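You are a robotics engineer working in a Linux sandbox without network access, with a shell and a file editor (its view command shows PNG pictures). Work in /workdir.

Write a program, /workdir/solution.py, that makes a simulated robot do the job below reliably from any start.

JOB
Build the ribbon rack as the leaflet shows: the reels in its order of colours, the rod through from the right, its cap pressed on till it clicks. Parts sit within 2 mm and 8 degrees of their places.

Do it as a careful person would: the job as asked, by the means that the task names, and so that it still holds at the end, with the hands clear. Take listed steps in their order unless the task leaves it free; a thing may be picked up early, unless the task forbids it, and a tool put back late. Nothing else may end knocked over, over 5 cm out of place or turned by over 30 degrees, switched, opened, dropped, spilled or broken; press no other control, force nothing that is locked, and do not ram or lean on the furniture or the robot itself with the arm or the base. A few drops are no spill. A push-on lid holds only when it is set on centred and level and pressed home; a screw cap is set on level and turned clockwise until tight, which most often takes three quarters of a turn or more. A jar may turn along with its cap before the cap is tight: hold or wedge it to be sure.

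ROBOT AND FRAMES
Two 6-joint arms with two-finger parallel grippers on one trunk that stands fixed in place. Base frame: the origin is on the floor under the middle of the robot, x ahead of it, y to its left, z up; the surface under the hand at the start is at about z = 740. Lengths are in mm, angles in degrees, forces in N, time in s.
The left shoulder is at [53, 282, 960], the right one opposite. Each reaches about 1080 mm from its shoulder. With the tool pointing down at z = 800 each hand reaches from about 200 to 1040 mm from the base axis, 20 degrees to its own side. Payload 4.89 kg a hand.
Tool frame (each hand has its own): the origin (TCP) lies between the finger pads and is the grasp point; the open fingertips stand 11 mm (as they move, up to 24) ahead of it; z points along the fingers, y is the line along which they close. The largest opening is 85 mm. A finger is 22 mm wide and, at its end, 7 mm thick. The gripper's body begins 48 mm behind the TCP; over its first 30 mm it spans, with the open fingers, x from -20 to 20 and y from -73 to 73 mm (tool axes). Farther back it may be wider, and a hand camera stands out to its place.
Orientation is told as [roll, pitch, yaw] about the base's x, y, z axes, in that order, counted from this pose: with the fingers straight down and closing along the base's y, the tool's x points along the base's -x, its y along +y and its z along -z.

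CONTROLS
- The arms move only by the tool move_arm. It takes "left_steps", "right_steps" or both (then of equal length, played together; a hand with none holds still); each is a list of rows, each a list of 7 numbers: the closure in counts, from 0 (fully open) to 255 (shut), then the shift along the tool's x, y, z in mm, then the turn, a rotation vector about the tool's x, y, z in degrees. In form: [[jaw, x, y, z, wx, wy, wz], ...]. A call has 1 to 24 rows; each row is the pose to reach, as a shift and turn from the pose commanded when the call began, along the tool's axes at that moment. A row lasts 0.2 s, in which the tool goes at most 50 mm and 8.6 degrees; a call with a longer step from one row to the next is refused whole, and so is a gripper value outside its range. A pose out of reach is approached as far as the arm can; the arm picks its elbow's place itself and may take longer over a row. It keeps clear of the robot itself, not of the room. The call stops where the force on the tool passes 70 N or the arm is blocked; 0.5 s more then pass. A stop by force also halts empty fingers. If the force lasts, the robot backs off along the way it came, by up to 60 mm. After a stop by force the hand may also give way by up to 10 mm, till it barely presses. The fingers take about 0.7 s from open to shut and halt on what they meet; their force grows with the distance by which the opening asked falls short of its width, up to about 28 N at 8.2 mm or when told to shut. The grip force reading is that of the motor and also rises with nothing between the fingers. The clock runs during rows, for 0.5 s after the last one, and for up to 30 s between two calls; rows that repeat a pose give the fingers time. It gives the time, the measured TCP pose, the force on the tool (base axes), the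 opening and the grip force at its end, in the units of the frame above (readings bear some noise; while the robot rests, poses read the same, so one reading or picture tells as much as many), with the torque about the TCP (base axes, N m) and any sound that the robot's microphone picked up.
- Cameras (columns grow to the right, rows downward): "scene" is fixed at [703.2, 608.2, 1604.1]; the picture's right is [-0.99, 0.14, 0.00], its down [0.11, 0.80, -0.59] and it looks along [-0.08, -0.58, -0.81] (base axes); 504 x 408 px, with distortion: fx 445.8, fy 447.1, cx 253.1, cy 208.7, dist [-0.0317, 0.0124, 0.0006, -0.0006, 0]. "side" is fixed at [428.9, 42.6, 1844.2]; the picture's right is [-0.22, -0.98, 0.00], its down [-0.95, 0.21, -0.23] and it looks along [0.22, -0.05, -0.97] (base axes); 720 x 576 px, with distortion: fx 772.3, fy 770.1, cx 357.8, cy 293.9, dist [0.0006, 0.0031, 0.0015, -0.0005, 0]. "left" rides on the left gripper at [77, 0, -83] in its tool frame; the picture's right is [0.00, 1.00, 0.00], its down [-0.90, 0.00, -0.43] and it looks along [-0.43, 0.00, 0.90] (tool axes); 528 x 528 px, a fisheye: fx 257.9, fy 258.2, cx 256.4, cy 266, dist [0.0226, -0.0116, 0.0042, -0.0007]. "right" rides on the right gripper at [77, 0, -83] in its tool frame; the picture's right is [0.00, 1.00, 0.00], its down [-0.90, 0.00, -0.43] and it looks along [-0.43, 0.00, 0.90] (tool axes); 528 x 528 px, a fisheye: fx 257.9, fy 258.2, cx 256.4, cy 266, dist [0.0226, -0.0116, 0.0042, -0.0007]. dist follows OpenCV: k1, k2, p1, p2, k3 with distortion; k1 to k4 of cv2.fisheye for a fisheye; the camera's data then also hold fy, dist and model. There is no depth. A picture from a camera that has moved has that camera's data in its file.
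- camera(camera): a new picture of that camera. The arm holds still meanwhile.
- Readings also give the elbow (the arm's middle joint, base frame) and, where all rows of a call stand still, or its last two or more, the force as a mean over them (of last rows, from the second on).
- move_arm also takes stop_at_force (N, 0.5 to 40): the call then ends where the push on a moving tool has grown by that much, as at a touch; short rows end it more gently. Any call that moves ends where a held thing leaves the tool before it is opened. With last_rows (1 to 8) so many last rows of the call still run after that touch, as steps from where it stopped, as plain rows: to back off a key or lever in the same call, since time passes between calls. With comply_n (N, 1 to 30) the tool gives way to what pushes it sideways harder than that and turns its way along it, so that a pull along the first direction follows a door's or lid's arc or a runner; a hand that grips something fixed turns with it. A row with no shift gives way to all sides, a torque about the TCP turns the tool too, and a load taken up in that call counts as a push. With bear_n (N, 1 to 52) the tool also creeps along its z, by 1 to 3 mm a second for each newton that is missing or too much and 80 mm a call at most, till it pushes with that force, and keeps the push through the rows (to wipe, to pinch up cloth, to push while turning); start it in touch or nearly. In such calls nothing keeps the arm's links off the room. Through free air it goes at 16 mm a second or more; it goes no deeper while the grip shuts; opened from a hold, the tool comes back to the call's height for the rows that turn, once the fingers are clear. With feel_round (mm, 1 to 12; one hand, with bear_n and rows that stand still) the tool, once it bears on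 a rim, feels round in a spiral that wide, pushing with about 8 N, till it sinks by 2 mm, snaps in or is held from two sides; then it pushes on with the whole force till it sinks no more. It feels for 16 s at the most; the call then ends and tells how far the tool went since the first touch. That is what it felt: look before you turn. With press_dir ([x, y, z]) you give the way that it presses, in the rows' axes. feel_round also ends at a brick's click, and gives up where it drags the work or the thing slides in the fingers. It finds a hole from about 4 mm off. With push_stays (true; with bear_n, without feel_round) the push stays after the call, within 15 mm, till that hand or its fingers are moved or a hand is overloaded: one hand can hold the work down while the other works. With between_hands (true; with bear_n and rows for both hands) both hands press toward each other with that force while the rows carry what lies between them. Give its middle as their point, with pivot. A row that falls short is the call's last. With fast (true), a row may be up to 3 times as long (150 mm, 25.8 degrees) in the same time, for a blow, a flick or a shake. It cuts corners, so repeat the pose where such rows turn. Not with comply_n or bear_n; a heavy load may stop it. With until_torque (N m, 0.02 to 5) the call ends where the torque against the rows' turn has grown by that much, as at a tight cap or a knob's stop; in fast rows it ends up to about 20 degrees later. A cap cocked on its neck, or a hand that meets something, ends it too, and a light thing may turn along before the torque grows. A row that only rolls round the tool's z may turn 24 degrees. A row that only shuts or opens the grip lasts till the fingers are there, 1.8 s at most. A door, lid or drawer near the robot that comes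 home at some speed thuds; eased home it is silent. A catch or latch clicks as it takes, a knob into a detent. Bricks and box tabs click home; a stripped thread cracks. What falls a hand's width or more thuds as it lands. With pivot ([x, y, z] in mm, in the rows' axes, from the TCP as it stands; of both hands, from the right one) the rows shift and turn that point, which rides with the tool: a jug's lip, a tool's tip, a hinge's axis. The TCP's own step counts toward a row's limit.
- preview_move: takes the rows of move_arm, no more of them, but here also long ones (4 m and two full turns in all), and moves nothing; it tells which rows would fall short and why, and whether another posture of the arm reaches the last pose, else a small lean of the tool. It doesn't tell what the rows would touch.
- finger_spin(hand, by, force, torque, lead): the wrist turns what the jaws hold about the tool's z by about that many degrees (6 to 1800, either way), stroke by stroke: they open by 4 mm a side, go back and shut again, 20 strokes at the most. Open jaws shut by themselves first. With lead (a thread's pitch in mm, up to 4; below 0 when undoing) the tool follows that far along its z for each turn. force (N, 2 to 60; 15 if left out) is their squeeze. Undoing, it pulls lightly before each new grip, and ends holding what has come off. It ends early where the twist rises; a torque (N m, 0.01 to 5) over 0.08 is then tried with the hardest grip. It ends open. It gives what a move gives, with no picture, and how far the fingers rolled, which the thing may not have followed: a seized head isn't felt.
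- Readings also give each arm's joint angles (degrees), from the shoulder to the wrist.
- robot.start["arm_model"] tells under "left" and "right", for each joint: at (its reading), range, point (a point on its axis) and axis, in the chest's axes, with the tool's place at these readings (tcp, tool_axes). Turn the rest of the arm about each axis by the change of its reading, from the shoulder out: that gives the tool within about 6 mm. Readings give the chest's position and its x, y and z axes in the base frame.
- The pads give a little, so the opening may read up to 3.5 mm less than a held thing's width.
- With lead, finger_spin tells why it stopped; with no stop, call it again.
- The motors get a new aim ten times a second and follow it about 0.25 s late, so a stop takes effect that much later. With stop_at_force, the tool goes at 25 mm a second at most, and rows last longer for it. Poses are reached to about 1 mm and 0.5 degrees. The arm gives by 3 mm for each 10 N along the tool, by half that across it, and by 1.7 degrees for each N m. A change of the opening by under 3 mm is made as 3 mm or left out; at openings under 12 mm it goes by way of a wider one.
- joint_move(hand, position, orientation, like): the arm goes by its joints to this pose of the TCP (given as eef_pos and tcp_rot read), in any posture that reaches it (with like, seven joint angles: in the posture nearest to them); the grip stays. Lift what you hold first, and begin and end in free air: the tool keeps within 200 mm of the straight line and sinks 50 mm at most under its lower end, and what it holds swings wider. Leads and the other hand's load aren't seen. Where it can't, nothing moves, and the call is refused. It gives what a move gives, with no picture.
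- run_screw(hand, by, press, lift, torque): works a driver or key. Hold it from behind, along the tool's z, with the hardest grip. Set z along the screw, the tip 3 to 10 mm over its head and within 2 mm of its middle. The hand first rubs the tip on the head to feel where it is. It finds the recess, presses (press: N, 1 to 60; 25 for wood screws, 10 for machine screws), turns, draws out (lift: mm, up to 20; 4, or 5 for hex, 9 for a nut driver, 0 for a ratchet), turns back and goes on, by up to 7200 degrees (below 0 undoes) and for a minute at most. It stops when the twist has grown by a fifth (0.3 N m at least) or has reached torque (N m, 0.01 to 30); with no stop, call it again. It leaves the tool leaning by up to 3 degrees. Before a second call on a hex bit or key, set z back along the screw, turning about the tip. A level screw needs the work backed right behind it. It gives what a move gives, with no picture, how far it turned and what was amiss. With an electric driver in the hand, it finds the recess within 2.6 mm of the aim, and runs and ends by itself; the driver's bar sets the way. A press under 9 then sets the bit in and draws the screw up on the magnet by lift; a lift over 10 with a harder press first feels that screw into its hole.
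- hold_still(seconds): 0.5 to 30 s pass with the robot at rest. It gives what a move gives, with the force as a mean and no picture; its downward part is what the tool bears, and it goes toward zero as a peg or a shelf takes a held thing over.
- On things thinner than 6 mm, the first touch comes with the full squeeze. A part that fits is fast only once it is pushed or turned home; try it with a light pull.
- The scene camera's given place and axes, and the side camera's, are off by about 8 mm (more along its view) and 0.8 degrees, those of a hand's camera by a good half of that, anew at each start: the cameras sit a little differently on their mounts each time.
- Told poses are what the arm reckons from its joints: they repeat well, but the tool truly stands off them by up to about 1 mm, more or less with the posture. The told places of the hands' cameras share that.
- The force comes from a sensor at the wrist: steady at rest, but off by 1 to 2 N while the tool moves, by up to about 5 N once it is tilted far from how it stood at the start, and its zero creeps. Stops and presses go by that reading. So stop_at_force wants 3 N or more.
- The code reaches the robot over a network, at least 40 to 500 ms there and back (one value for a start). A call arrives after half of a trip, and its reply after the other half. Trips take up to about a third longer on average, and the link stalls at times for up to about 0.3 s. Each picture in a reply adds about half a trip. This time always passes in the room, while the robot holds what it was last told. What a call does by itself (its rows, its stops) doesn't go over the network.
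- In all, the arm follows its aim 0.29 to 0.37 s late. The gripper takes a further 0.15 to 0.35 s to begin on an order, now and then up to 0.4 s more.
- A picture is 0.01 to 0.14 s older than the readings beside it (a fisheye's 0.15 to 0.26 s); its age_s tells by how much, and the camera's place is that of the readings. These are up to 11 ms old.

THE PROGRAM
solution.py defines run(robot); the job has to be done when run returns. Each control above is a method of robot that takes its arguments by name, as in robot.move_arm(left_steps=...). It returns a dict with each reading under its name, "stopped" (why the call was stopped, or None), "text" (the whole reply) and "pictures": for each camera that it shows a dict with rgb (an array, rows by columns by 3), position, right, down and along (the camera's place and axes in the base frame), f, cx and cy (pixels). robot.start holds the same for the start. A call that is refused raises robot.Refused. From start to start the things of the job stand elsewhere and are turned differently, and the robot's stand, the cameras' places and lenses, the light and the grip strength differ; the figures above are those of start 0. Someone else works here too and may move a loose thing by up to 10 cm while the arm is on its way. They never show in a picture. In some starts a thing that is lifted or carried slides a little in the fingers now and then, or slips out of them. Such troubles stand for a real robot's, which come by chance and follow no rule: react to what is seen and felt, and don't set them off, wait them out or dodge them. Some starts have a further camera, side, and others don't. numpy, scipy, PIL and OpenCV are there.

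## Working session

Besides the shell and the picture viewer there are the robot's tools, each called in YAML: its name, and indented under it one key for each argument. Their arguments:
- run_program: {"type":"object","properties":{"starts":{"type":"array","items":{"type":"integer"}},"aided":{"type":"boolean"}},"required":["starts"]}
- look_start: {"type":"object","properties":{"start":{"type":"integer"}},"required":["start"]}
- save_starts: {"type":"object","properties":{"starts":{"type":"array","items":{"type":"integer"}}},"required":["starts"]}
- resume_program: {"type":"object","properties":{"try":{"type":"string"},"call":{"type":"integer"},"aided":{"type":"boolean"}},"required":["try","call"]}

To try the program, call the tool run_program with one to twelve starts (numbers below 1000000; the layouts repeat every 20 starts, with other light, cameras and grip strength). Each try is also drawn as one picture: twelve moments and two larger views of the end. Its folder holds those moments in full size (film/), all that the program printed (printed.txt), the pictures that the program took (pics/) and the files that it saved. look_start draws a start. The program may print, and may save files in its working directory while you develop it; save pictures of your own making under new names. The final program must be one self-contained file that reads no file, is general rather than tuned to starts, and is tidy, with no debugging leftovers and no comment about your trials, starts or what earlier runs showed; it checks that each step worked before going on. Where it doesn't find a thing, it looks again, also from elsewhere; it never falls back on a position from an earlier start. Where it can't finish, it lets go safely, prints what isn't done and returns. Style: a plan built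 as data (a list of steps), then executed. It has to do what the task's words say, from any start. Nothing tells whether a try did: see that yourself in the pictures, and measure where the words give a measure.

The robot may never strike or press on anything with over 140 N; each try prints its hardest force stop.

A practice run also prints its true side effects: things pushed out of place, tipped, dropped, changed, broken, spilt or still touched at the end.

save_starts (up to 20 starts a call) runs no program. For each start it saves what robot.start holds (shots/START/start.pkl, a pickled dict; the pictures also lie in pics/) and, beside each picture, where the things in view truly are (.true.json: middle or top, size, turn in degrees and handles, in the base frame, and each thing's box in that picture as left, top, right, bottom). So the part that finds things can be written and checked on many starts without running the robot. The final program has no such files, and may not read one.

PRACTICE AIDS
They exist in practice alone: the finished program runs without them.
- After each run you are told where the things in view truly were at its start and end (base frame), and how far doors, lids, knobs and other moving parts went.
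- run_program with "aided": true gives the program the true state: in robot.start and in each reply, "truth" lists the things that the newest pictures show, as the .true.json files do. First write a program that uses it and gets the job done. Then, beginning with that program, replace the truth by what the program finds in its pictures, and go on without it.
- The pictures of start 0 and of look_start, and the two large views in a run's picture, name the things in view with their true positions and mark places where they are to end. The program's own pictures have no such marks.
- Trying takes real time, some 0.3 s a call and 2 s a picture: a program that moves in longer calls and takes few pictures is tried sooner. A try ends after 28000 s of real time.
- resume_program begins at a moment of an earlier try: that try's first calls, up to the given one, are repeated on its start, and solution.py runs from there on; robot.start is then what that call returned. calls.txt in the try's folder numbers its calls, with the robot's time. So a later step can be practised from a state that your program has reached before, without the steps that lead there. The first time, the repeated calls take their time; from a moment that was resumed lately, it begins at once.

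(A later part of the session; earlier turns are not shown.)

View /workdir/v/a.png

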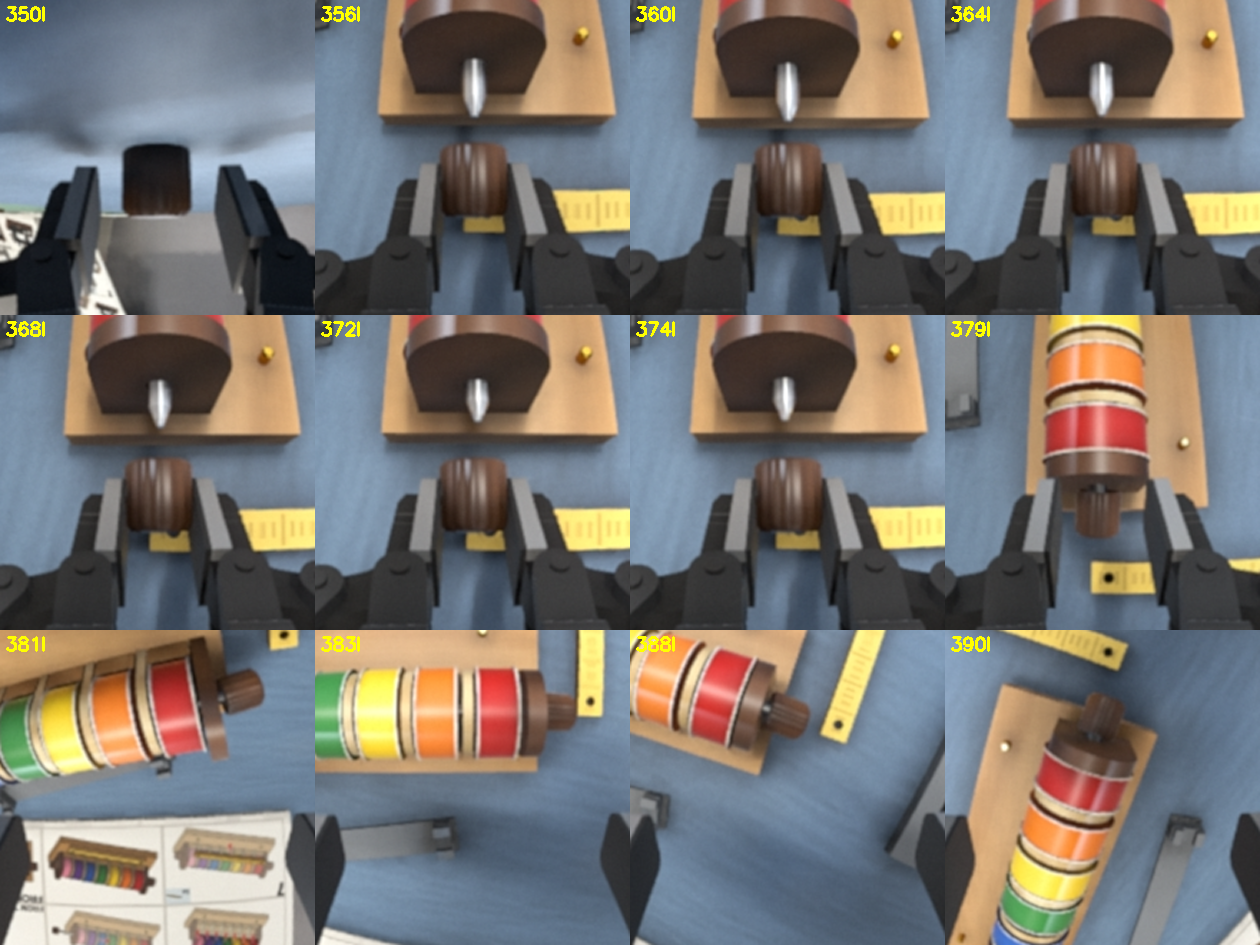

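```bash
cd /workdir; cat tail_dev.py; cat ov.py; ls runs | tr '\n' ' ' | cut -c1-3000; sed -n '/STEP cap/,$p' runs/049_start211/log.txt | cut -c1-230 | head -70
```

```text
# ---- dev tail ----
import pickle, time, os, json, traceback, sys
np.set_printoptions(precision=1, suppress=True, linewidth=200)
CFG = json.load(open('/workdir/cfg.json')); CFG = CFG.get(os.getcwd().split('start')[-1], CFG)
LOG = open('log.txt', 'w'); STATES = open('states.pkl', 'wb')
D = type('D', (), dict(n=0, bench=None, t=0.0, truth=None, cpu=0))
def log(*a): print(f'[{D.n} {D.t:.0f}s]', *a, file=LOG, flush=True)
def dump(b):
    return dict(table=b.table, done=set(b.done), things={k: {f: getattr(t, f) for f in ('pose', 'leeway', 'seat', 'home')} for k, t in b.things.items()},
                hands={h.side: dict(mount=h.mount, offset=h.offset, jaw=h.jaw, load=h.load and h.load.name, held=h.held, pinch=h.pinch and dict(vars(h.pinch)), backing=h.backing) for h in b.hands},
                readings={k: v for k, v in b.left.link.readings.items() if k not in ('pictures',)})
def restore(b, s):
    b.table = s['table']; b.done = s.get('done', set())
    for k, v in s['things'].items(): b.things[k].__dict__.update(v)
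    for h in b.hands:
        h.__dict__.update(s['hands'][h.side]); h.load = h.load and b.things[h.load]; h.pinch = h.pinch and Pinch(**h.pinch)
_call = Link.call
RNG = np.random.default_rng(int(os.getcwd().split('start')[-1]) + CFG.get('seed', 0))
DROPS = {}   # rows of carrying before the fingers open
for word, (count, rows, *low) in CFG.get('drops', {}).items():
    names = [p.title for p in PLAN if p.seat is not None and word in p.title]
    for name in RNG.permutation(names)[:count]: DROPS[str(name)] = RNG.uniform(low[0] if low else 0.05 * rows, rows)
def fumble(a):
    for h in D.bench.hands:
        rows = a.get(h.side + '_steps')
        if rows and h.load and h.load.name in DROPS and ('stop_at_force' not in a or h.load.kind is ROD):
            name = h.load.name; i = max(1, int(DROPS[name]) + 1); DROPS[name] -= len(rows)
            if i < min(len(rows), 13):
                del DROPS[name]; jaw = int(max(0, 255 * (1 - (h.pinch.width + 16) / 85)))
                on = (rows[i:i + 3] + [rows[:i + 3][-1]] * 5)[:5]
                a[h.side + '_steps'] = rows[:i] + [[jaw, *r[1:]] for r in on] + [[255, *on[-1][1:]]] * 5
                a.pop('stop_at_force', None)
                return True
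def call(self, control, **a):
    if D.bench: pickle.dump((D.n, dump(D.bench)), STATES); STATES.flush()
    fumbled = control == 'move_arm' and D.bench and fumble(a)
    r = _call(self, control, **a); D.n += 1; D.t = r.get('time', D.t)
    if fumbled: r['stopped'] = 'practice drop'
    if control == 'camera': D.truth = r.get('truth')
    heard = [l for l in r['text'].split('\n') if 'heard' in l or 'sound' in l]
    if r.get('stopped') or heard or ('left_steps' in a and 'right_steps' in a):
        sides = [s for s in ('left', 'right') if s + '_steps' in a]
        log('  !', (r.get('stopped') or '')[:75], heard, *[(s, np.array(r[s + '_eef_pos']), np.array(r[s + '_force'])) for s in sides])
    return r
Link.call = call
def versus(t):
    names = {'base': 'rack base'}
    own = names.get(t.name) or {CHEEK: 'end cheek', DIVIDER: 'divider', REEL: 'ribbon reel'}.get(t.kind)
    c = [np.array(q['centre']) for q in (D.truth or []) if q['name'] == own and 'centre' in q]
    if not c or t.pose is None: return ''
    e = min((t.middle - q for q in c), key=norm)
    return f'err{e}'
_near = Search.near
def near(self, at, *a, **k):
    t = time.process_time(); g = _near(self, at, *a, **k); D.last = f'm{g.merit:.2f} q{g.quality:.2f} n{g.support} moved{place(g.pose, g.shape.middle) - place(at, g.shape.middle)} {gap(g.pose, at)[1]:.1f}deg cpu{time.process_time() - t:.1f}'
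    return g
Search.near = near
def wrapm(cls, name, after):
    f = getattr(cls, name) if cls else globals()[name]
    def g(*a, **k):
        r = None
        try:
            r = f(*a, **k); return r
        finally:
            try: after(r, *a, **k)
            except Exception as e: log('logfail', name, repr(e))
    if cls: setattr(cls, name, g)
    else: globals()[name] = g
wrapm(Bench, 'shows', lambda r, b, t, *a, **k: log('  sight', t.name, D.last, versus(t)))
wrapm(Bench, 'shows_held', lambda r, b, h, *a: log('  held', h.load.name, D.last, versus(h.load), 'w', h.width))
wrapm(Bench, 'search', lambda r, b, t, v, rests, *a, **k: log('  search', t.name, len(v), 'views', 'rests' if rests else 'free', *[f'{g.merit:.2f}{g.pose[:3, 3].round()}' for g in r[:3]]))
wrapm(Bench, 'find', lambda r, b, t: log('  find', t.name, t.leeway is not None, versus(t)))
wrapm(None, 'choose_grip', lambda g, b, t, at, p, *a, **k: at is t.pose and log('  grip', t.name, f'w{p.width}+{p.slack}', g and f"{g.hand.side} c{g.cost:.1f} t{tilt(g.start @ g.tool):.0f}/{tilt(g.goal @ g.tool):.0f} s{g.short:.0f}"))
wrapm(None, 'unthread', lambda r, b, h: h.load and h.load.kind is ROD and log('  unthread', (inverse(b.base.pose) @ h.load.pose)[:3, ::3].T.round(2).tolist()))
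wrapm(Hand, 'fingers', lambda r, h, o: log('  fingers', h.side, o, '->', h.width))
_print = print
def print(*a, **k):
    if not k: log('PRINT', *a)
    _print(*a, **k)
_init = Bench.__init__
def init(self, robot):
    _init(self, robot); D.bench = self
    res = CFG.get('resume')
    if res:
        f = open(f"/workdir/runs/{res['try']}/states.pkl", 'rb')
        while True:
            n, s = pickle.load(f)
            if n == res['call']: break
        restore(self, s); D.n = n
        for p in PLAN:
            if p.seat is not None and p.title in self.done: self.things[p.title].home = p.seat
        self.left.link.clicked = 'cap' in self.done
        if 'step' in res: self.done = {p.title for p in PLAN[:[p.title for p in PLAN].index(res['step'])]}
    if CFG.get('until'): PLAN[:] = PLAN[:[p.title for p in PLAN].index(CFG['until']) + 1]
Bench.__init__ = init
_carry = carry_out
def carry_out(b, step):
    log('STEP', step.title, f'cpu {time.process_time():.0f}'); return _carry(b, step)
wrapm(Bench, 'in_rack', lambda g, b, t, v: log('  in_rack', t.name, len(v), f'q{g.quality:.2f} n{g.support}', place(inverse(b.base.pose) @ g.pose, t.shape.middle) - place(t.home, t.shape.middle)))
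def mislabel(r, b, v):
    log('  reels', *[(t.paint, t.pose[:2, 3].round()) for t in b.reels])
    for cyc in CFG.get('swap', []):
        ts = [b.things[c + ' reel'] for c in cyc]; ps = [t.pose for t in ts]
        for t, p in zip(ts, ps[1:] + ps[:1]): t.pose = p
wrapm(None, 'sort_reels', mislabel)
wrapm(Bench, 'viewpoint', lambda r, b, h, *a: r is None and log('  no viewpoint', h.side, *a))
ATTEMPTS = CFG.get('attempts', ATTEMPTS)
_run = run
def run(robot):
    try: _run(robot)
    except Exception:
        log(traceback.format_exc()); _print('CRASH', traceback.format_exc()[-300:])
    if D.bench: pickle.dump((D.n, dump(D.bench)), STATES); STATES.flush()
    log('END', f'cpu {time.process_time():.0f} rss {__import__("resource").getrusage(0).ru_maxrss >> 10}')
# usage: ov.py RUN n1 n2 ... [-c crop] [-r raw]; draws the program's world on its pictures
from off import *
import json
from PIL import Image
def states(run):
    f=open(f'/workdir/runs/{run}/states.pkl','rb'); S={}
    while True:
        try: n,s=pickle.load(f); S[n]=s
        except EOFError: return S
def bench_at(s):
    r=R0(); r.start=s['readings']; b=Bench(r); b.table=s['table']
    for k,v in s['things'].items(): b.things[k].__dict__.update(v)
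    for h in b.hands: h.__dict__.update(s['hands'][h.side]); h.load=h.load and b.things[h.load]; h.pinch=h.pinch and Pinch(**h.pinch) if hasattr(h,"pinch") and isinstance(h.pinch,dict) else None
    return b
def view_at(run,n,S,b=None):
    cams=[int(l.split()[0]) for l in open(f'/workdir/runs/{run}/calls.txt') if 'camera' in l]
    files=sorted(glob.glob(f'/workdir/runs/{run}/pics/*.png'),key=lambda f:int(f.split('/')[-1].split('_')[0]))
    f=files[cams.index(n)-len(cams)]
    j=json.load(open(f[:-4]+'.json')); j['rgb']=np.array(Image.open(f).convert('RGB')); side=f[:-4].split('_')[-1]
    own=bench_at(S[n]); v=View(getattr(own,side),j)
    if b: v.hand=getattr(b,side)
    return own,v
if __name__=='__main__':
    run=glob.glob(f'/workdir/runs/{sys.argv[1]}*')[0].split('/')[-1]; S=states(run); ims=[]
    args=sys.argv[2:]; raw='-r' in args; full='-f' in args
    for n in [int(a) for a in args if a[0]!='-']:
        b,v=view_at(run,n,S)
        im=draw(v,[] if raw else [(t.shape,t.pose) for t in b.known(b.room)],scale=2)
        im=cv2.resize(im,None,fx=.62,fy=.62,interpolation=cv2.INTER_AREA) if full else im[300:940,200:840]
        cv2.putText(im,str(n),(5,20),0,.7,(0,255,255),2); ims.append(im)
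    k=min(len(ims),3 if len(ims)!=4 else 2)
    while len(ims)%k: ims.append(ims[0]*0)
    cv2.imwrite('/workdir/v/a.png',np.vstack([np.hstack(ims[i:i+k]) for i in range(0,len(ims),k)]))
002_start0 003_start0 004_start0 005_start20 005_start21 005_start22 005_start23 005_start24 005_start25 006_start40 006_start41 006_start42 006_start43 006_start44 006_start45 006_start46 006_start47 006_start48 006_start49 007_start50 007_start51 007_start52 007_start53 007_start54 007_start55 007_start56 007_start57 007_start58 007_start59 008_start60 008_start63 009_start60 010_start60 011_start60 012_start60 013_start81 013_start82 013_start83 013_start84 013_start85 013_start86 013_start87 013_start88 014_start1 014_start2 015_start100 015_start89 015_start90 015_start91 015_start92 015_start93 015_start94 015_start95 015_start96 015_start97 015_start98 015_start99 016_start103 016_start90 016_start91 016_start93 016_start94 016_start95 016_start97 016_start98 016_start99 017_start99 018_start104 018_start105 018_start106 018_start107 018_start108 018_start109 018_start110 018_start111 019_start112 019_start113 019_start114 019_start115 019_start116 019_start117 019_start118 019_start119 020_start118 021_start116 022_start116 023_start114 024_start117 025_start120 025_start121 025_start122 025_start123 025_start124 025_start125 025_start126 025_start127 025_start128 026_start120 027_start127 028_start126 029_start200 029_start201 029_start202 029_start203 029_start204 029_start205 029_start206 029_start207 029_start208 029_start209 031_start129 031_start130 031_start206 031_start207 032_start131 032_start132 032_start133 032_start134 032_start135 032_start136 032_start137 032_start138 032_start139 033_start138 034_start131 035_start135 036_start135 037_start135 038_start140 038_start141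 038_start142 038_start143 038_start144 038_start145 038_start146 038_start147 038_start148 039_start144 040_start143 041_start149 041_start150 041_start151 041_start152 041_start153 041_start154 041_start155 041_start156 041_start157 042_start154 043_start154 044_start152 045_start156 046_start153 047_start156 048_start210 048_start211 048_start212 048_start213 048_start214 048_start215 048_start216 048_start217 048_start218 048_start219 049_start211 
[332 821s] STEP cap cpu 120
[332 821s]   grip cap w22+18 left c7.3 t49/41 s0
[335 838s]   sight cap m-0.50 q0.00 n0 moved[-0.4 -0.1 -0. ] 0.0deg cpu0.1 
[335 838s] PRINT cap: the cap is not where it was
[340 850s]   in_rack cap 1 q0.00 n0 [-0.  0.  0.]
[340 850s]   search cap 1 views rests 1.68[ 477. -327.  740.] -0.42[ 396. -279.  779.] -0.44[ 409. -276.  751.]
[340 850s]   find cap True 
[340 850s] STEP cap cpu 125
[340 850s]   grip cap w22+18 left c7.4 t49/41 s0
[343 864s]   sight cap m2.02 q0.90 n44 moved[-1.4  0.3 -0.1] 0.0deg cpu0.1 
[345 868s]   sight cap m1.78 q0.74 n25 moved[ 0.9 -0.  -0.1] 0.0deg cpu0.1 
[346 870s]   fingers left 0 -> 21.1
[351 889s]   held cap m1.31 q0.65 n13 moved[-0.2  0.4 -0. ] 0.1deg cpu0.1  w 21.1
[351 889s]   sight base m1.40 q0.76 n498 moved[ 0.5 -0.1 -0.3] 0.1deg cpu0.4 
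[354 897s]   fingers left 28 -> 28.6
[360 909s]   sight base m1.38 q0.73 n1470 moved[-0.2 -0.  -0.5] 0.3deg cpu0.8 
[360 909s]   in_rack cap 2 q0.96 n55 [-2.9 -0.5 -0.3]
[362 918s]   ! stopped in row 8 (left hand): the force on the tool changed by as much as w [] ('left', array([620.8,  93.7, 802.4]), array([-0.8,  0.8,  0.6]))
[363 920s]   !  [] ('left', array([621. ,  95.9, 802.5]), array([-0.4, -0.4,  0.3])) ('right', array([ 683. , -202. ,  802.5]), array([ 0. , -0.8, -0.7]))
[364 921s]   !  [] ('left', array([620.5,  94.7, 802.7]), array([-0.3,  0. , -0.1])) ('right', array([ 682.4, -201. ,  802.4]), array([ 0.1, -0.8, -0.9]))
[365 922s]   !  [] ('left', array([620.9,  93.5, 802.6]), array([-0.3,  0.1,  0.3])) ('right', array([ 682.2, -200.3,  802.5]), array([ 0.6, -0.9, -0.7]))
[366 923s]   !  [] ('left', array([620.9,  93.8, 802.7]), array([-0.9,  1.6,  0. ])) ('right', array([ 681.9, -199.9,  802.5]), array([ 0.6, -2.8, -0.6]))
[367 924s]   !  [] ('left', array([621.2,  93.7, 802.7]), array([-1.3,  3.5,  0.3])) ('right', array([ 682.1, -199.8,  802.5]), array([ 1.1, -4.3, -0.3]))
[368 926s]   !  [] ('left', array([621. ,  93.2, 802.6]), array([-1.6,  6.3,  0.8])) ('right', array([ 682. , -200.1,  802.4]), array([ 2. , -6.6, -0.9]))
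[369 927s]   !  [] ('left', array([621. ,  93. , 802.6]), array([-2.3,  9.3,  1.3])) ('right', array([ 682.2, -200. ,  802.4]), array([ 2.1, -9.9, -0.9]))
[370 928s]   !  [] ('left', array([621.1,  92.9, 802.6]), array([-2.3,  9.8,  1.4])) ('right', array([ 682.2, -200.1,  802.4]), array([  2.1, -10. ,  -0.8]))
[371 930s]   !  ['heard: snap'] ('left', array([621.3,  92.3, 802.9]), array([-3.1, 10.7,  2.3])) ('right', array([ 682.1, -199.9,  802.4]), array([  2.4, -11.8,  -0.9]))
[372 931s]   !  [] ('left', array([619.4, 100.2, 802.7]), array([-0.1, -0.6,  0.4])) ('right', array([ 683.7, -206.9,  802.5]), array([-0.2,  0. , -0.9]))
[379 951s]   sight base m1.36 q0.70 n1418 moved[-0.1 -0.   0.2] 0.2deg cpu0.8 
[379 951s]   in_rack cap 2 q0.83 n45 [-0.1 -0.7 -0.1]
[382 960s] PRINT the rack is built
[382 960s] END cpu 132 rss 273
```

```bash
cd /workdir; sed -n '1,330p' src/30_vision.py
```

```text
# --------------------------------------------------------------------------
# Vision: fisheye views, fitting shapes to their edges, searching for parts
# --------------------------------------------------------------------------
CAMERA = pose((77, 0, -83)) @ turn(Y, -25.45) @ turn(Z, 90)
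GAMMA = 2.2
SURE, LIKELY = 1.15, 0.9            # merits of a fit


def sample(image, pixels, how=cv2.INTER_LINEAR):
    """The image's values at an array of pixel positions; 0 outside."""
    flat = pixels.reshape(-1, 2).astype(np.float32)
    padded = np.pad(flat, ((0, -len(flat) % 512 + 512), (0, 0))).reshape(-1, 512, 2)
    values = cv2.remap(image, padded, None, how)
    return values.reshape(-1, *image.shape[2:])[:len(flat)].reshape(pixels.shape[:-1] + image.shape[2:])


def hue_of(tones):
    """Hue and depth of colours."""
    warm, green = tones[..., 0] - WHITE, 1.15 * tones[..., 1]
    return np.degrees(np.arctan2(green, warm)), np.hypot(warm, green)


def nearest_edges(image, pixels, normals, span):
    """Offset and strength of the best edge along each normal."""
    steps = np.arange(-span - 1, span + 1.01, 0.5)
    along = normals[:, ::-1] * (1, -1)
    line = pixels[:, None] + steps[:, None] * normals[:, None]
    lines = line + np.array([-1, 0, 1])[:, None, None, None] * along[:, None]
    profile = sample(image, lines, cv2.INTER_CUBIC).mean(0)
    seen = 255 * np.maximum(profile, 0) ** (1 / GAMMA)
    slope, strength = (norm(p[:, 2:] - p[:, :-2], axis=2) for p in (profile, seen))
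    peaks = (slope[:, 1:-1] >= slope[:, :-2]) & (slope[:, 1:-1] >= slope[:, 2:])
    merit = strength[:, 1:-1] * peaks * np.exp(-(steps[2:-2] / span) ** 2)
    rows, best = np.arange(len(pixels)), merit.argmax(1) + 1
    before, top, after = (slope[rows, best + k] for k in (-1, 0, 1))
    offset = steps[best + 1] + (before - after) / (4 * (before - 2 * top + after) - 1e-9)
    contrast = strength[rows, best] * 150 / (seen[rows, best + 1].mean(1) + 50)
    return np.clip(offset, -span, span), contrast * (merit.max(1) > 0)


class Camera:
    """Where a hand's camera was for one picture, and how its lens draws."""

    def __init__(self, hand, picture):
        axes = np.array([picture["right"], picture["down"], picture["along"]], float).T
        self.hand = hand
        self.told = pose(hand.reading("eef_pos"), Rotation.from_matrix(axes).as_matrix() @ CAMERA[:3, :3].T)
        self.focal = np.array([picture["f"], picture["fy"]])
        self.centre = np.array([picture["cx"], picture["cy"]])
        self.lens = np.asarray(picture["dist"], float)

    @property
    def tool(self):
        return shifted(self.told, self.hand.offset)

    @property
    def frame(self):
        return self.tool @ CAMERA @ self.hand.mount

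    @property
    def eye(self):
        return self.frame[:3, 3]

    def project(self, points, frame=None):
        local = place(inverse(self.frame if frame is None else frame), points)
        radius = np.hypot(local[..., 0], local[..., 1]) + 1e-9
        angle = np.arctan2(radius, local[..., 2])
        bent = angle * np.polyval(np.r_[self.lens[::-1], 1], np.minimum(angle, 1.5) ** 2)
        return local[..., :2] * (bent / radius)[..., None] * self.focal + self.centre


class View(Camera):
    """One picture of a hand's camera."""

    def __init__(self, hand, picture):
        super().__init__(hand, picture)
        self.camera, self.rgb = Camera(hand, picture), np.asarray(picture["rgb"])
        self.opening = round(hand.width)
        self.linear = cv2.GaussianBlur((self.rgb / np.float32(255)) ** GAMMA, (0, 0), 0.6)
        self.fields = {}

    def cover(self, shape, at, grown=0):
        """A mask of the pixels that a shape takes up."""
        mask = np.zeros(self.rgb.shape[:2], np.uint8)
        share = np.linspace(0, 1, 5)[:, None, None]
        for hull in shape.hulls:
            ends = np.roll(hull, 1, 0), np.roll(hull, len(hull) // 2, 0)
            points = np.vstack([hull + share * (end - hull) for end in ends]).reshape(-1, 3)
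            pixels = self.project(place(at, points)).round().astype(np.int32)
            if norm(pixels - self.centre, axis=1).min() < 300:
                cv2.fillConvexPoly(mask, cv2.convexHull(pixels), 1)
        return cv2.dilate(mask, np.ones((2 * grown + 1,) * 2, np.uint8)) > 0

    def open(self):
        """1 where the picture shows the room rather than the fingers or the lens's rim."""
        rows, columns = np.indices(self.rgb.shape[:2])
        inside = np.hypot(columns - self.centre[0], rows - self.centre[1]) < 255
        inside[:6] = inside[-6:] = inside[:, :6] = inside[:, -6:] = False
        fingers = self.cover(gripper_shape(self.opening, False), self.tool, 5)
        return (inside & ~fingers).astype(np.float32)

    def tones(self):
        """Log colour of each pixel against the table's."""
        red, green, blue = np.log(255 * self.linear ** (1 / GAMMA) + 4).transpose(2, 0, 1)
        tones = np.dstack([red - blue, green - (red + blue) / 2, (red + green + blue) / 3])
        seen = tones[::3, ::3][self.open[::3, ::3] > 0]
        seen = seen[(np.abs(seen[:, 1]) < 0.1) & (seen[:, 2] > 3.7)]
        bluish = seen[seen[:, 0] <= min(np.percentile(seen[:, 0], 8) + 0.2, -0.06)]
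        return tones - (np.median(bluish, 0) if len(bluish) > 200 else np.float32([-WHITE, 0, 5]))

    def tints(self):
        """The picture without its light and shade, so that highlights leave no edges."""
        return self.linear - self.linear.mean(2, keepdims=True) + np.float32(0.15)

    def likeness(self, paint):
        """0 to 1 for each pixel: how well it suits the paint."""
        if paint in RIBBONS:
            hue, depth = hue_of(self.tones)
            return np.clip(np.minimum(2 - np.abs(wrap(hue - RIBBONS[paint][0])) / 10, 10 * depth - 0.5), 0, 1)
        low, high = np.float32(PAINTS[paint]).T
        inside = np.minimum(self.tones - low, high - self.tones) / np.float32([0.1, 0.05, 0.2])
        return np.clip(0.5 + inside.min(2), 0, 1)

    def edge_field(self, blur):
        """Strength times doubled direction of the picture's edges."""
        if blur not in self.fields:
            picture = 40 * np.log(255 * self.linear ** (1 / GAMMA) + 25)
            gx, gy = (cv2.Sobel(picture, cv2.CV_32F, *order) / 8 for order in ((1, 0), (0, 1)))
            doubled = np.dstack([(gx * gx - gy * gy).sum(2), 2 * (gx * gy).sum(2)])
            doubled *= (self.open / (np.hypot(doubled[..., 0], doubled[..., 1]) + 2.5))[..., None]
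            self.fields[blur] = cv2.GaussianBlur(doubled, (0, 0), blur) * np.float32(0.75 + blur / 4)
        return self.fields[blur]

    def shown(self, shape, at, others):
        """Indices of a shape's edge samples that nothing hides here."""
        index = shape.outline(place(inverse(at), self.eye))
        pixels = self.project(place(at, shape.points[index]))
        index = index[(norm(pixels - self.centre, axis=1) < 245) & (pixels.min(1) > 8)]
        fingers = gripper_shape(self.opening, False), self.tool, 1.5
        for other, where, grown in [fingers] + [(*entry, 0.2) for entry in others]:
            back = inverse(where)
            points = place(back @ at, shape.points[index])
            index = index[~other.hides(points, place(back, self.eye), grown)]
        return index

    def edges_at(self, pixels, normals, span, shiny):
        """Offset and strength of the edges near some pixels; polished metal goes by tint where it can."""
        offset, contrast = nearest_edges(self.linear, pixels, normals, span)
        if shiny.any():
            tinted = nearest_edges(self.tints, pixels, normals, span)
            offset, contrast = np.where(shiny & (tinted[1] > 5), tinted, (offset, contrast))
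        return offset, contrast


@dataclass
class Guess:
    """A shape's pose, with its leeway in mm and degrees along the given axes."""
    shape: Shape
    pose: np.ndarray
    leeway: np.ndarray
    axes: np.ndarray = field(default_factory=lambda: np.eye(3))
    pivot: np.ndarray = None
    quality: float = 0.0
    support: int = 0
    merit: float = 0.0

    def __post_init__(self):
        if self.pivot is None:
            self.pivot = place(self.pose, self.shape.middle)

    @property
    def likely(self):
        return self.merit > LIKELY or self.quality > np.interp(self.support, (20, 30, 60), (1, 0.65, 0.52))


def fit(views, guesses, others=(), spans=(5, 3, 2, 1.5)):
    """Moves the guesses till their edges lie on the pictures' edges."""
    first_view = 6 * len(guesses)
    leeway = [g.leeway for g in guesses] + [np.full(3 * len(views), 0.3 if len(views) > 1 else 1e-3)]
    prior = np.concatenate(leeway) ** -2.0
    total = np.zeros(len(prior))
    for span in spans:
        blocks = []
        for (v, view), (k, guess) in itertools.product(enumerate(views), enumerate(guesses)):
            hiders = list(others) + [(g.shape, g.pose) for g in guesses if g is not guess]
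            index = view.shown(guess.shape, guess.pose, hiders)
            if not len(index):
                continue
            own = slice(first_view + 3 * v, first_view + 3 * v + 3)
            frame = shifted(view.frame, total[own])
            points = place(guess.pose, guess.shape.points[index])
            pixels = view.project(points, frame)
            slopes = np.stack([view.project(points + 0.01 * e, frame) - pixels for e in np.eye(3)], 2) * 100
            along = np.einsum("nij,nj->ni", slopes, guess.shape.tangents[index] @ guess.pose[:3, :3].T)
            normals = unit(along[:, ::-1] * (1, -1))
            offset, contrast = view.edges_at(pixels, normals, span, guess.shape.shiny[index])
            pull = np.einsum("ni,nij->nj", normals, slopes)
            rows = np.zeros((len(index), len(prior)))
            rows[:, 6 * k:6 * k + 3] = pull @ guess.axes
            rows[:, 6 * k + 3:6 * k + 6] = np.radians(np.cross(points - guess.pivot, pull)) @ guess.axes
            rows[:, own] = -pull
            trust = np.clip((contrast - 3) / 12, 0, 1) * np.clip(norm(along, axis=1), 0, 1)
            blocks.append((rows, offset, trust, contrast, np.full(len(index), k)))
        if not blocks:
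            return
        rows, offset, trust, contrast, owner = (np.concatenate(column) for column in zip(*blocks))
        step = np.zeros(len(prior))
        for scale in np.geomspace(span / 2, span / 5, 6):
            weight = trust / (1 + ((offset - rows @ step) / scale) ** 2) ** 2 / 0.5 ** 2
            system = rows.T @ (rows * weight[:, None]) + np.diag(prior)
            step = np.linalg.solve(system, rows.T @ (weight * offset) - prior * total)
        total += step
        matched = (np.abs(offset - rows @ step) < 0.7) & (contrast > 5)
        for k, guess in enumerate(guesses):
            shift, spin = step[6 * k:6 * k + 6].reshape(2, 3) @ guess.axes.T
            guess.pose = pose(guess.pivot + shift, rotation(spin)) @ shifted(guess.pose, -guess.pivot)
            guess.pivot = guess.pivot + shift
            guess.support = int(matched[owner == k].sum())
            guess.quality = guess.support / max(np.sum(owner == k), 20)


class TableMap:
    """Pictures laid flat on a level plane: rows along x, columns along y."""
    CELL, ORIGIN, SIZE = 2.0, np.array([100.0, -860.0]), (560, 860)

    @classmethod
    def of(cls, views, images, height):
        strips = []
        for cells in np.array_split(np.indices(cls.SIZE, np.int16).transpose(1, 2, 0), 16):
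            points = np.dstack([cells * cls.CELL + cls.ORIGIN, np.full(cells.shape[:2], TABLE + height)])
            total, weights = 0, 1e-3
            for view, image in zip(views, images):
                pixels = view.project(points)
                weight = sample(view.open, pixels) * (300 / norm(points - view.eye, axis=2)) ** 6
                total, weights = total + weight * sample(image, pixels), weights + weight
            strips.append(np.float32(total / weights))
        return np.vstack(strips)

    @classmethod
    def area(cls, x0, x1, y0, y1):
        mask = np.zeros(cls.SIZE, bool)
        (r0, c0), (r1, c1) = np.maximum((np.array([[x0, y0], [x1, y1]]) - cls.ORIGIN) / cls.CELL, 0).astype(int)
        mask[r0:r1, c0:c1] = True
        return mask

    @classmethod
    def cells(cls, points):
        """Column and row under each point."""
        return ((points[..., :2] - cls.ORIGIN) / cls.CELL)[..., ::-1].round()

    @classmethod
    def widened(cls, values, mm):
        size = 2 * int(mm / cls.CELL) + 1
        return cv2.dilate(values, cv2.getStructuringElement(cv2.MORPH_ELLIPSE, (size, size)))

    @classmethod
    def mean(cls, values, length, width):
        size = int(width / cls.CELL) | 1, int(length / cls.CELL) | 1
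        return cv2.boxFilter(values, -1, size, borderType=cv2.BORDER_CONSTANT)

    @classmethod
    def peaks(cls, values, count, apart, least=-np.inf):
        values, found = values.copy(), []
        while len(found) < count and values.max() > least:
            row, column = np.unravel_index(values.argmax(), values.shape)
            found.append(np.array([row, column]) * cls.CELL + cls.ORIGIN)
            cv2.circle(values, (int(column), int(row)), int(apart / cls.CELL), -1e9, -1)
        return found


class Search:
    """Looks for one thing in some views, where the known things don't explain them."""

    def __init__(self, thing, views, known):
        self.kind, self.views = thing.kind, views
        self.others = [(t.shape, t.pose) for t in known]
        self.chance = np.random.default_rng(1)
        self.evidence, self.novel = [], []
        for view in views:
            taken = np.zeros(view.open.shape, bool)
            lines = np.ones(view.open.shape, np.float32)
            for other in known:
                taken |= view.cover(other.shape, other.pose, 2)
                index = other.shape.outline(place(inverse(other.pose), view.eye))
                for pixel in view.project(place(other.pose, other.shape.points[index])):
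                    cv2.circle(lines, tuple(int(round(c)) for c in pixel), 3, 0.35, -1)
            foreign = 1 - view.likeness("table")
            painted = view.likeness(thing.paint) if thing.paint else foreign
            suits = np.where(taken, 0.5 * painted - 0.3, 1.4 * foreign + 0.6 * painted - 1) * view.open
            self.evidence.append(cv2.GaussianBlur(suits, (0, 0), 1.5))
            self.novel.append(lines[..., None])
        stride = len(self.kind.shape.points) // 700 + 1
        self.some = self.chance.permutation(len(self.kind.shape.points))[::stride]

    def spots(self, area, count, raised):
        """The likeliest places within an area of the table map, for a thing that lies so far above the top."""
        filling = self.kind.filling
        size = np.sort(np.ptp(filling, axis=0))
        height = raised + min(place(rest, filling)[:, 2].mean() for rest in self.kind.rests)
        votes = TableMap.of(self.views, [np.maximum(e, 0) for e in self.evidence], height)
        votes = TableMap.mean(votes * area, size[1], size[1])
        return TableMap.peaks(votes, count, max(size[1], 30), 0.06)

    def score(self, poses, blur, chosen):
        """How well each of some poses suits the colours and edges of the chosen views."""
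        edges = {v: self.views[v].edge_field(blur) * self.novel[v] for v in chosen}
        return np.concatenate([self.agreement(poses[i:i + 100], edges) for i in range(0, len(poses), 100)])

    def agreement(self, poses, fields):
        shape, some = self.kind.shape, self.some
        axes, origins = poses[:, :3, :3], poses[:, :3, 3]
        total, seen = np.zeros(len(poses)), np.zeros(len(poses))
        for v, edge_field in fields.items():
            view = self.views[v]
            pixels = view.project(self.kind.filling @ axes.transpose(0, 2, 1) + origins[:, None])
            seen += sample(view.open, pixels).mean(1)
            total += 0.5 * sample(self.evidence[v], pixels).mean(1)
            eyes = np.einsum("nij,ni->nj", axes, view.eye - origins)
            f1, f2 = (eyes @ n[some].T - np.sum(n[some] * shape.points[some], 1) for n in (shape.n1, shape.n2))
            owner, index = np.nonzero(np.where(shape.sharp[some], np.maximum(f1, f2) > 15, f1 * f2 < 0))
            points = np.einsum("nij,nj->ni", axes[owner], shape.points[some[index]]) + origins[owner]
            pixels = view.project(points)
            ahead = points + np.einsum("nij,nj->ni", axes[owner], shape.tangents[some[index]])
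            dx, dy = unit(view.project(ahead) - pixels).T
            edges = sample(edge_field, pixels)
            alike = edges[:, 0] * (dy * dy - dx * dx) - edges[:, 1] * 2 * dx * dy
            total += np.bincount(owner, alike, len(poses)) / (np.bincount(owner, None, len(poses)) + 5)
```

```bash
cd /workdir; for d in runs/0{25,26,27,28,31,32,33,34,35,36,37,38,39,40,41,43,44,46,47,49}_*; do if grep -q "held cap" $d/log.txt 2>/dev/null; then echo "$d: $(sed -n '/STEP cap/,/STEP ruler/p' $d/log.txt | awk '/held cap/{h++; s=s" "$6$7} /grip cap/{g=$7} /in_rack cap 2/{r=r" "$6$8$9$10$11} /stopped in row.*left hand/{st++} /PRINT/{p++} END{print g, "held",h,"stops",st,"prints",p, s, "|", r}' | cut -c1-200)"; fi; done
```

```text
runs/025_start122: c7.2 held 2 stops 1 prints 2  q0.71n17 q0.81n21 |  q0.81[-3.20.1-0.1] q0.86[-1.60.10.1]
runs/025_start124: c1.4 held 9 stops 1 prints 9  q0.60n12 q0.50n16 q0.23n7 q0.28n9 q0.30n9 q0.36n12 q0.25n8 q0.41n13 q0.26n8 | 
runs/025_start125: c1.4 held 2 stops 1 prints 1  q0.68n30 q0.68n30 |  q0.98[-2.8-0.4-0.1] q0.96[0.3-0.0.1]
runs/025_start128: c1.5 held 2 stops 1 prints 1  q0.90n18 q0.81n26 |  q1.00[-2.5-0.1-0.2] q0.91[-0.30.60.2]
runs/028_start126: c1.6 held 2 stops 1 prints 1  q0.75n15 q0.62n26 |  q1.00[-2.20.20.] q0.93[-0.20.50.3]
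runs/031_start129: c7.6 held 1 stops 1 prints   q0.75n18 |  q0.95[-2.5-0.1-0.] q0.95[-0.20.40.2]
runs/031_start130: c6.6 held 1 stops 1 prints   q0.95n21 |  q1.00[-2.9-0.0.] q1.00[-1.6-0.0.]
runs/031_start206: c6.8 held 2 stops 1 prints   q0.80n16 q0.75n15 |  q1.00[-3.-0.3-0.1] q0.93[0.4-0.10.1]
runs/031_start207: c6.4 held 2 stops 1 prints   q0.90n18 q0.95n19 |  q0.95[-2.8-0.5-0.1] q0.87[-1.5-0.30.]
runs/032_start131: c1.4 held 9 stops 1 prints 3  q0.56n18 q0.83n25 q0.75n24 q0.80n24 q0.84n27 q0.71n17 q0.79n19 q0.91n29 q0.91n29 |  q0.88[-2.3-0.4-0.3] q0.98[-0.2-0.3-0.1]
runs/032_start132: c1.4 held 2 stops 1 prints 1  q0.61n17 q0.68n26 |  q0.19[-6.8-0.-0.] q0.98[-2.10.30.] q0.95[-0.30.50.2]
runs/032_start133: c1.4 held 3 stops 1 prints 2  q0.67n16 q0.38n9 q0.88n28 |  q0.89[-1.80.20.1] q0.98[-0.40.10.1]
runs/032_start134: c5.7 held 2 stops 1 prints 2  q0.78n25 q0.84n26 |  q0.85[-3.0.2-0.] q0.96[-1.7-0.10.1]
runs/032_start135: c1.7 held 2 stops 1 prints 1  q0.65n22 q0.65n22 |  q0.31[-0.4-0.1-0.] q0.31[-0.4-0.1-0.] q0.91[-4.-0.1-0.2] q1.00[-0.7-0.10.1]
runs/032_start136: c1.6 held 1 stops 1 prints 1  q0.64n27 |  q0.97[-2.2-0.5-0.3] q0.95[-1.4-0.8-0.3]
runs/032_start137: c6.8 held 1 stops 1 prints   q1.00n20 |  q0.88[-2.90.10.1] q0.93[0.1-0.-0.
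runs/032_start138: c1.5 held 2 stops 2 prints 1  q0.70n16 q0.91n29 |  q0.23[-14.9-0.-0.] q0.23[-14.9-0.-0.] q0.97[-2.2-0.5-0.3] q0.95[-0.2-0.5-0.1]
runs/032_start139: c7.0 held 1 stops 1 prints   q0.95n19 |  q0.84[-2.9-0.1-0.2] q0.89[-1.50.50.1]
runs/034_start131: c6.0 held 1 stops 1 prints 1  q0.81n25 |  q0.90[-2.7-0.3-0.1] q0.93[-0.1-0.2-0.1]
runs/038_start140: c2.3 held 2 stops 1 prints 1  q0.74n49 q0.68n46 |  q0.84[-3.40.50.2] q0.87[0.40.60.3]
runs/038_start141: c1.4 held 3 stops 1 prints 3  q0.78n25 q0.68n21 q0.90n57 |  q1.00[-2.6-0.3-0.] q0.96[0.1-0.30.1]
runs/038_start142: c6.3 held 1 stops 1 prints   q0.88n21 |  q0.93[-3.-0.3-0.1] q0.95[-1.5-0.1-0.]
runs/038_start143: c1.4 held 6 stops 1 prints 1  q0.90n18 q0.85n17 q0.73n38 q0.84n27 q0.94n30 q0.97n31 |  q0.96[-2.70.-0.] q0.98[-1.5-0.0.1]
runs/038_start145: c5.8 held 1 stops 1 prints 1  q1.00n20 |  q0.95[-2.2-0.1-0.1] q0.85[-0.20.40.2]
runs/038_start146: c7.1 held 1 stops 1 prints   q0.95n19 |  q0.75[-1.50.1-0.3] q0.73[0.2-0.1-0.2]
runs/038_start147: c1.9 held 4 stops 1 prints 2  q0.47n15 q0.50n16 q0.88n28 q0.84n27 |  q0.11[-13.-0.1-0.] q0.11[-13.-0.1-0.] q0.93[-2.2-0.0.] q1.00[-0.40.40.2]
runs/038_start148: c5.7 held 2 stops 1 prints   q0.95n19 q0.90n18 |  q0.95[-2.40.50.1] q0.85[-0.30.60.2]
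runs/041_start149: c2.0 held 2 stops 1 prints 1  q0.75n15 q0.81n26 |  q0.96[-2.8-0.0.2] q0.98[-0.90.10.1]
runs/041_start150: c1.3 held 1 stops 1 prints 1  q0.84n27 |  q0.95[-2.7-0.4-0.3] q0.98[-0.2-0.2-0.]
runs/041_start151: c7.3 held 2 stops 1 prints   q0.81n17 q0.64n14 |  q0.84[-3.10.3-0.1] q0.90[-1.80.30.1]
runs/041_start152: c1.4 held 1 stops 1 prints 2  q0.91n29 |  q0.91[-1.50.30.2] q0.93[0.10.80.3]
runs/041_start154: c1.4 held 6 stops 1 prints 2  q0.77n17 q0.95n19 q0.77n17 q0.73n16 q0.67n18 q0.81n26 |  q0.86[-3.70.50.1] q0.86[-1.90.60.1]
runs/041_start155: c7.0 held 2 stops 1 prints 1  q0.95n19 q0.95n19 |  q0.30[1.50.-0. q0.97[-3.-0.2-0.] q0.98[-1.6-0.2-0.1]
runs/041_start156: c2.0 held 1 stops 2 prints 1  q0.56n37 |  q0.93[-1.6-0.3-0.2] q0.96[-0.2-0.30.1]
runs/041_start157: c6.8 held 1 stops 1 prints   q0.91n20 |  q0.84[-1.70.-0.3] q0.86[-0.2-0.-0.2]
runs/043_start154: c8.2 held 2 stops 1 prints   q0.90n18 q0.75n15 |  q0.97[-2.0.20.1] q0.89[-0.40.10.]
runs/044_start152: c6.8 held 1 stops 1 prints   q0.75n15 |  q0.93[-2.6-0.2-0.1] q0.93[0.20.10.1]
runs/046_start153: c6.8 held 2 stops 1 prints   q0.80n16 q0.80n16 |  q0.97[-2.50.-0.] q0.91[-0.20.60.2]
runs/047_start156: c6.7 held 2 stops 1 prints   q0.80n16 q0.90n18 |  q0.98[-3.20.20.1] q0.91[0.40.20.2]
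runs/049_start211: c7.4 held 1 stops 1 prints 2  q0.65n13 |  q0.96[-2.9-0.5-0.3] q0.83[-0.1-0.7-0.1]
```

```bash
cd /workdir; sed -n '330,425p' src/30_vision.py; grep -n "def nudged" -A6 src/10_geometry.py; cat off.py | head -40
```

```text
            total += np.bincount(owner, alike, len(poses)) / (np.bincount(owner, None, len(poses)) + 5)
        return total / np.maximum(seen, 0.8 * len(fields))

    def buried(self, poses, count=None):
        """For each of some poses, the share of the thing that would lie inside the table or other things."""
        points = self.kind.filling[:count] @ poses[:, :3, :3].transpose(0, 2, 1) + poses[:, None, :3, 3]
        inside = points[..., 2] < TABLE - 3
        for shape, at in self.others:
            local = place(inverse(at), points)
            near = ((local > shape.low - 1) & (local < shape.high + 1)).all(2)
            inside[near] |= shape.distance(local[near]) < 0.5
        return inside.mean(1)

    def colour_errors(self, at):
        """How far a reel's deepest tones are from each ribbon's, leaving out what is hidden or badly exposed."""
        tones = []
        for view in (self.views[v] for v in self.best_views(at[:3, 3], 3)):
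            facing = np.sum(unit(place(inverse(at), view.eye) - REEL_SKIN) * SKIN_NORMALS, 1) > 0.25
            points = place(at, REEL_SKIN[facing])
            for shape, where in self.others:
                back = inverse(where)
                points = points[~shape.hides(place(back, points), place(back, view.eye))]
            seen, rgb, clear, table = (sample(image, view.project(points))
                                       for image in (view.tones, view.rgb, view.open, view.likeness("table")))
            tones.append(seen[(rgb.max(1) < 245) & (seen[:, 2] > -1.5) & (clear > 0.9) & (table < 0.5)])
        tones = np.vstack(tones)
        if len(tones) < 8:
            return dict.fromkeys(RIBBONS, 50.0)
        depths = hue_of(tones)[1]
        hue, depth = hue_of(np.median(tones[depths >= np.percentile(depths, 60)], 0))
        return {colour: np.hypot(wrap(hue - own[0]), 35 * np.log(depth / own[1])) for colour, own in RIBBONS.items()}

    def jitter(self, poses, mm, degrees, leeway, axes=np.eye(3)):
        """Poses shifted and turned at random, along those axes that have leeway."""
        shift, spin = (self.chance.normal(0, size, (len(poses), 3)) * (free > 2) @ axes.T
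                       for size, free in ((mm, leeway[:3]), (degrees, leeway[3:])))
        centre = self.kind.filling.mean(0)
        out = poses.copy()
        out[:, :3, :3] = Rotation.from_rotvec(spin, degrees=True).as_matrix() @ poses[:, :3, :3]
        out[:, :3, 3] += shift + (poses[:, :3, :3] - out[:, :3, :3]) @ centre
        return out

    def best_views(self, point, count):
        ring = point + np.c_[arc(30, step=45), np.zeros(8)]
        merit = [sample(v.open, v.project(ring)).mean() ** 2 / norm(v.eye - point) for v in self.views]
        return [v for v in np.argsort(merit)[::-1][:count] if merit[v] >= 0.5 * max(merit)]

    def at(self, spot, rests):
        """The best fit near a spot: in one of the rests, or in any pose if there are none."""
        centre = self.kind.filling.mean(0)
        spread = np.ptp(self.kind.filling, axis=0).max() / 7 + 2
        chosen = self.best_views(np.r_[spot, TABLE + 20], 3)
        if rests:
            seeds = [on_table(*spot, yaw) @ shifted(rest, -place(rest, centre) * (1, 1, 0))
                     for rest in rests for yaw in range(0, 360, 3)]
            return self.climb(self.jitter(np.array(seeds * 6), spread, 2, RESTING), chosen, spread, 8, 20, RESTING)
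        seeds = np.tile(pose(np.r_[spot, TABLE + 40] - centre), (20000, 1, 1))
        seeds = self.jitter(seeds, np.array([spread, spread, 25]), 300, LOOSE)
        seeds = seeds[np.argsort(np.maximum(self.buried(seeds, 24), 0.1), kind="stable")[:5000]]
        guesses = [self.climb(seeds, chosen, spread, 20, 20, LOOSE)]
        if guesses[0].merit > 0.6 and not self.kind.round:
            spun = [nudged(guesses[0].pose, np.array([0, 0, 0, roll, 0, 0]), centre) for roll in range(0, 360, 10)]
            guesses.append(self.climb(self.jitter(np.array(spun * 40), 4, 5, LOOSE), chosen, 4, 10, 10, LOOSE))
        return max(guesses, key=lambda guess: guess.merit - self.buried(guess.pose[None])[0])

    def near(self, at, mm, degrees, leeway, axes=np.eye(3)):
        """The best fit close to a pose."""
        seeds = self.jitter(np.tile(at, (500, 1, 1)), mm, min(degrees, 200 / self.kind.shape.radius), leeway, axes)
        guess = self.climb(seeds, range(len(self.views)), mm / 2, 4, 4, leeway, axes, at)
        guess.pose = rolled_like(guess.pose, at) if self.kind.round else guess.pose
        return guess

    def below(self, at):
        """The best fit of a thing that has dropped from a pose without tumbling."""
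        height = place(at, self.kind.shape.corners)[:, 2].min() - TABLE
        seeds = np.array([shifted(at, (up - height) * Z) for up in self.chance.uniform(0, 45, 1500)])
        chosen = self.best_views(np.r_[at[:2, 3], TABLE + 20], 3)
        return self.climb(self.jitter(seeds, np.array([10, 10, 0]), 8, LOOSE), chosen, 6, 8, 8, LOOSE)

    def tipped(self, seat):
        """The best fit of a plate that has tipped over within the plane of its slot."""
        seeds = self.jitter(np.tile(seat, (2000, 1, 1)), 12, 300, SLOTTED, seat[:3, :3])
        guess = self.climb(seeds, self.best_views(seat[:3, 3], 3), 5, 10, 8, SLOTTED, seat[:3, :3])
        return replace(guess, leeway=LOOSE)

    def propped(self, hole):
        """The best fit of the rod with its tip in the rack's first hole and its knob hanging down."""
        seeds = [hole @ turn(Z, yaw) @ turn(Y, sag * np.degrees((AXIS_Z - 11) / out)) @ pose(out * X)
                 for out in range(130, 256, 3) for yaw in range(-8, 9) for sag in (0.3, 0.65, 1)
                 if sag == 1 or out < ROD_LENGTH - PITCH]
        return self.climb(np.array(seeds), self.best_views(place(hole, 150 * X), 3), 2, 6, 6, PROPPED)

    def climb(self, seeds, chosen, spread, count, apart, leeway, axes=np.eye(3), expected=None):
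        """Improves the best few of some poses by trial, then by fitting."""
        shape = self.kind.shape
        scores = self.score(seeds, 3, chosen)
39:def nudged(T, step, about=(0, 0, 0)):
40-    """T shifted by step[:3] and turned by step[3:] about a point, in its own axes."""
41-    axes = rotation(step[3:6])
42-    return T @ pose(step[:3] + about - axes @ about, axes)
43-
44-
45-def between(A, B, share):
# offline helpers
from prog import *
import pickle,glob,time,sys
from mont import mont
np.set_printoptions(precision=2,suppress=True,linewidth=170)
class R0: pass
def load(f):
    shots=pickle.load(open(f,'rb')); r=R0(); r.start=shots[0]; L=Link(r)
    H={s:Hand(L,s) for s in('left','right')}; views=[]
    for s in shots:
        L.readings=s; v=View(H[s['cam']],s['pic']); v.tag=s['tag']; v.shot=s; views.append(v)
    return views,H,shots[0].get('truth')
def start(n): return load(glob.glob(f'/workdir/runs/00[67]_start{n}/e.pkl')[0])
def draw(v,things,scale=2,crop=False,others=(),col=(0,255,0)):
    im=cv2.resize(v.rgb[:,:,::-1],None,fx=scale,fy=scale,interpolation=cv2.INTER_CUBIC); P=[]
    for i,(sh,T) in enumerate(things):
        idx=v.shown(sh,T,[t for j,t in enumerate(things) if j!=i]+list(others))
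        for p in (v.project(place(T,sh.points[idx]))+.5)*scale-.5:
            cv2.circle(im,tuple(int(round(a*4)) for a in p),3,col,-1,cv2.LINE_AA,2); P.append(p)
    if crop and P:
        P=np.array(P); lo=np.maximum(P.min(0)-crop,0).astype(int); hi=(P.max(0)+crop).astype(int); im=im[lo[1]:hi[1],lo[0]:hi[0]]
    return im
def topview(views,h=0):
    return np.dstack([TableMap.of(views,[v.rgb[...,c].astype(np.float32) for v in views],h) for c in (2,1,0)]).astype(np.uint8)
def cell(p): return tuple(int(round(a)) for a in ((np.array(p[:2])-TableMap.ORIGIN)/TableMap.CELL)[::-1])
def calibrated(n):
    V,H,T=start(n); c=pickle.load(open(f'/workdir/v/cal{n}.pkl','rb'))
    for k,h in H.items(): h.mount,h.offset=c['cal'][k]
    m,f=c['m'],c['f']
    known=[Thing('room',ROOM,pose=on_table(*f,0)),Thing('base',BASE,'wood',c['base'])]
    return V,H,T,known,TableMap.area(m[0]-390,f[0]+170,m[1]-585,m[1]+585)
```

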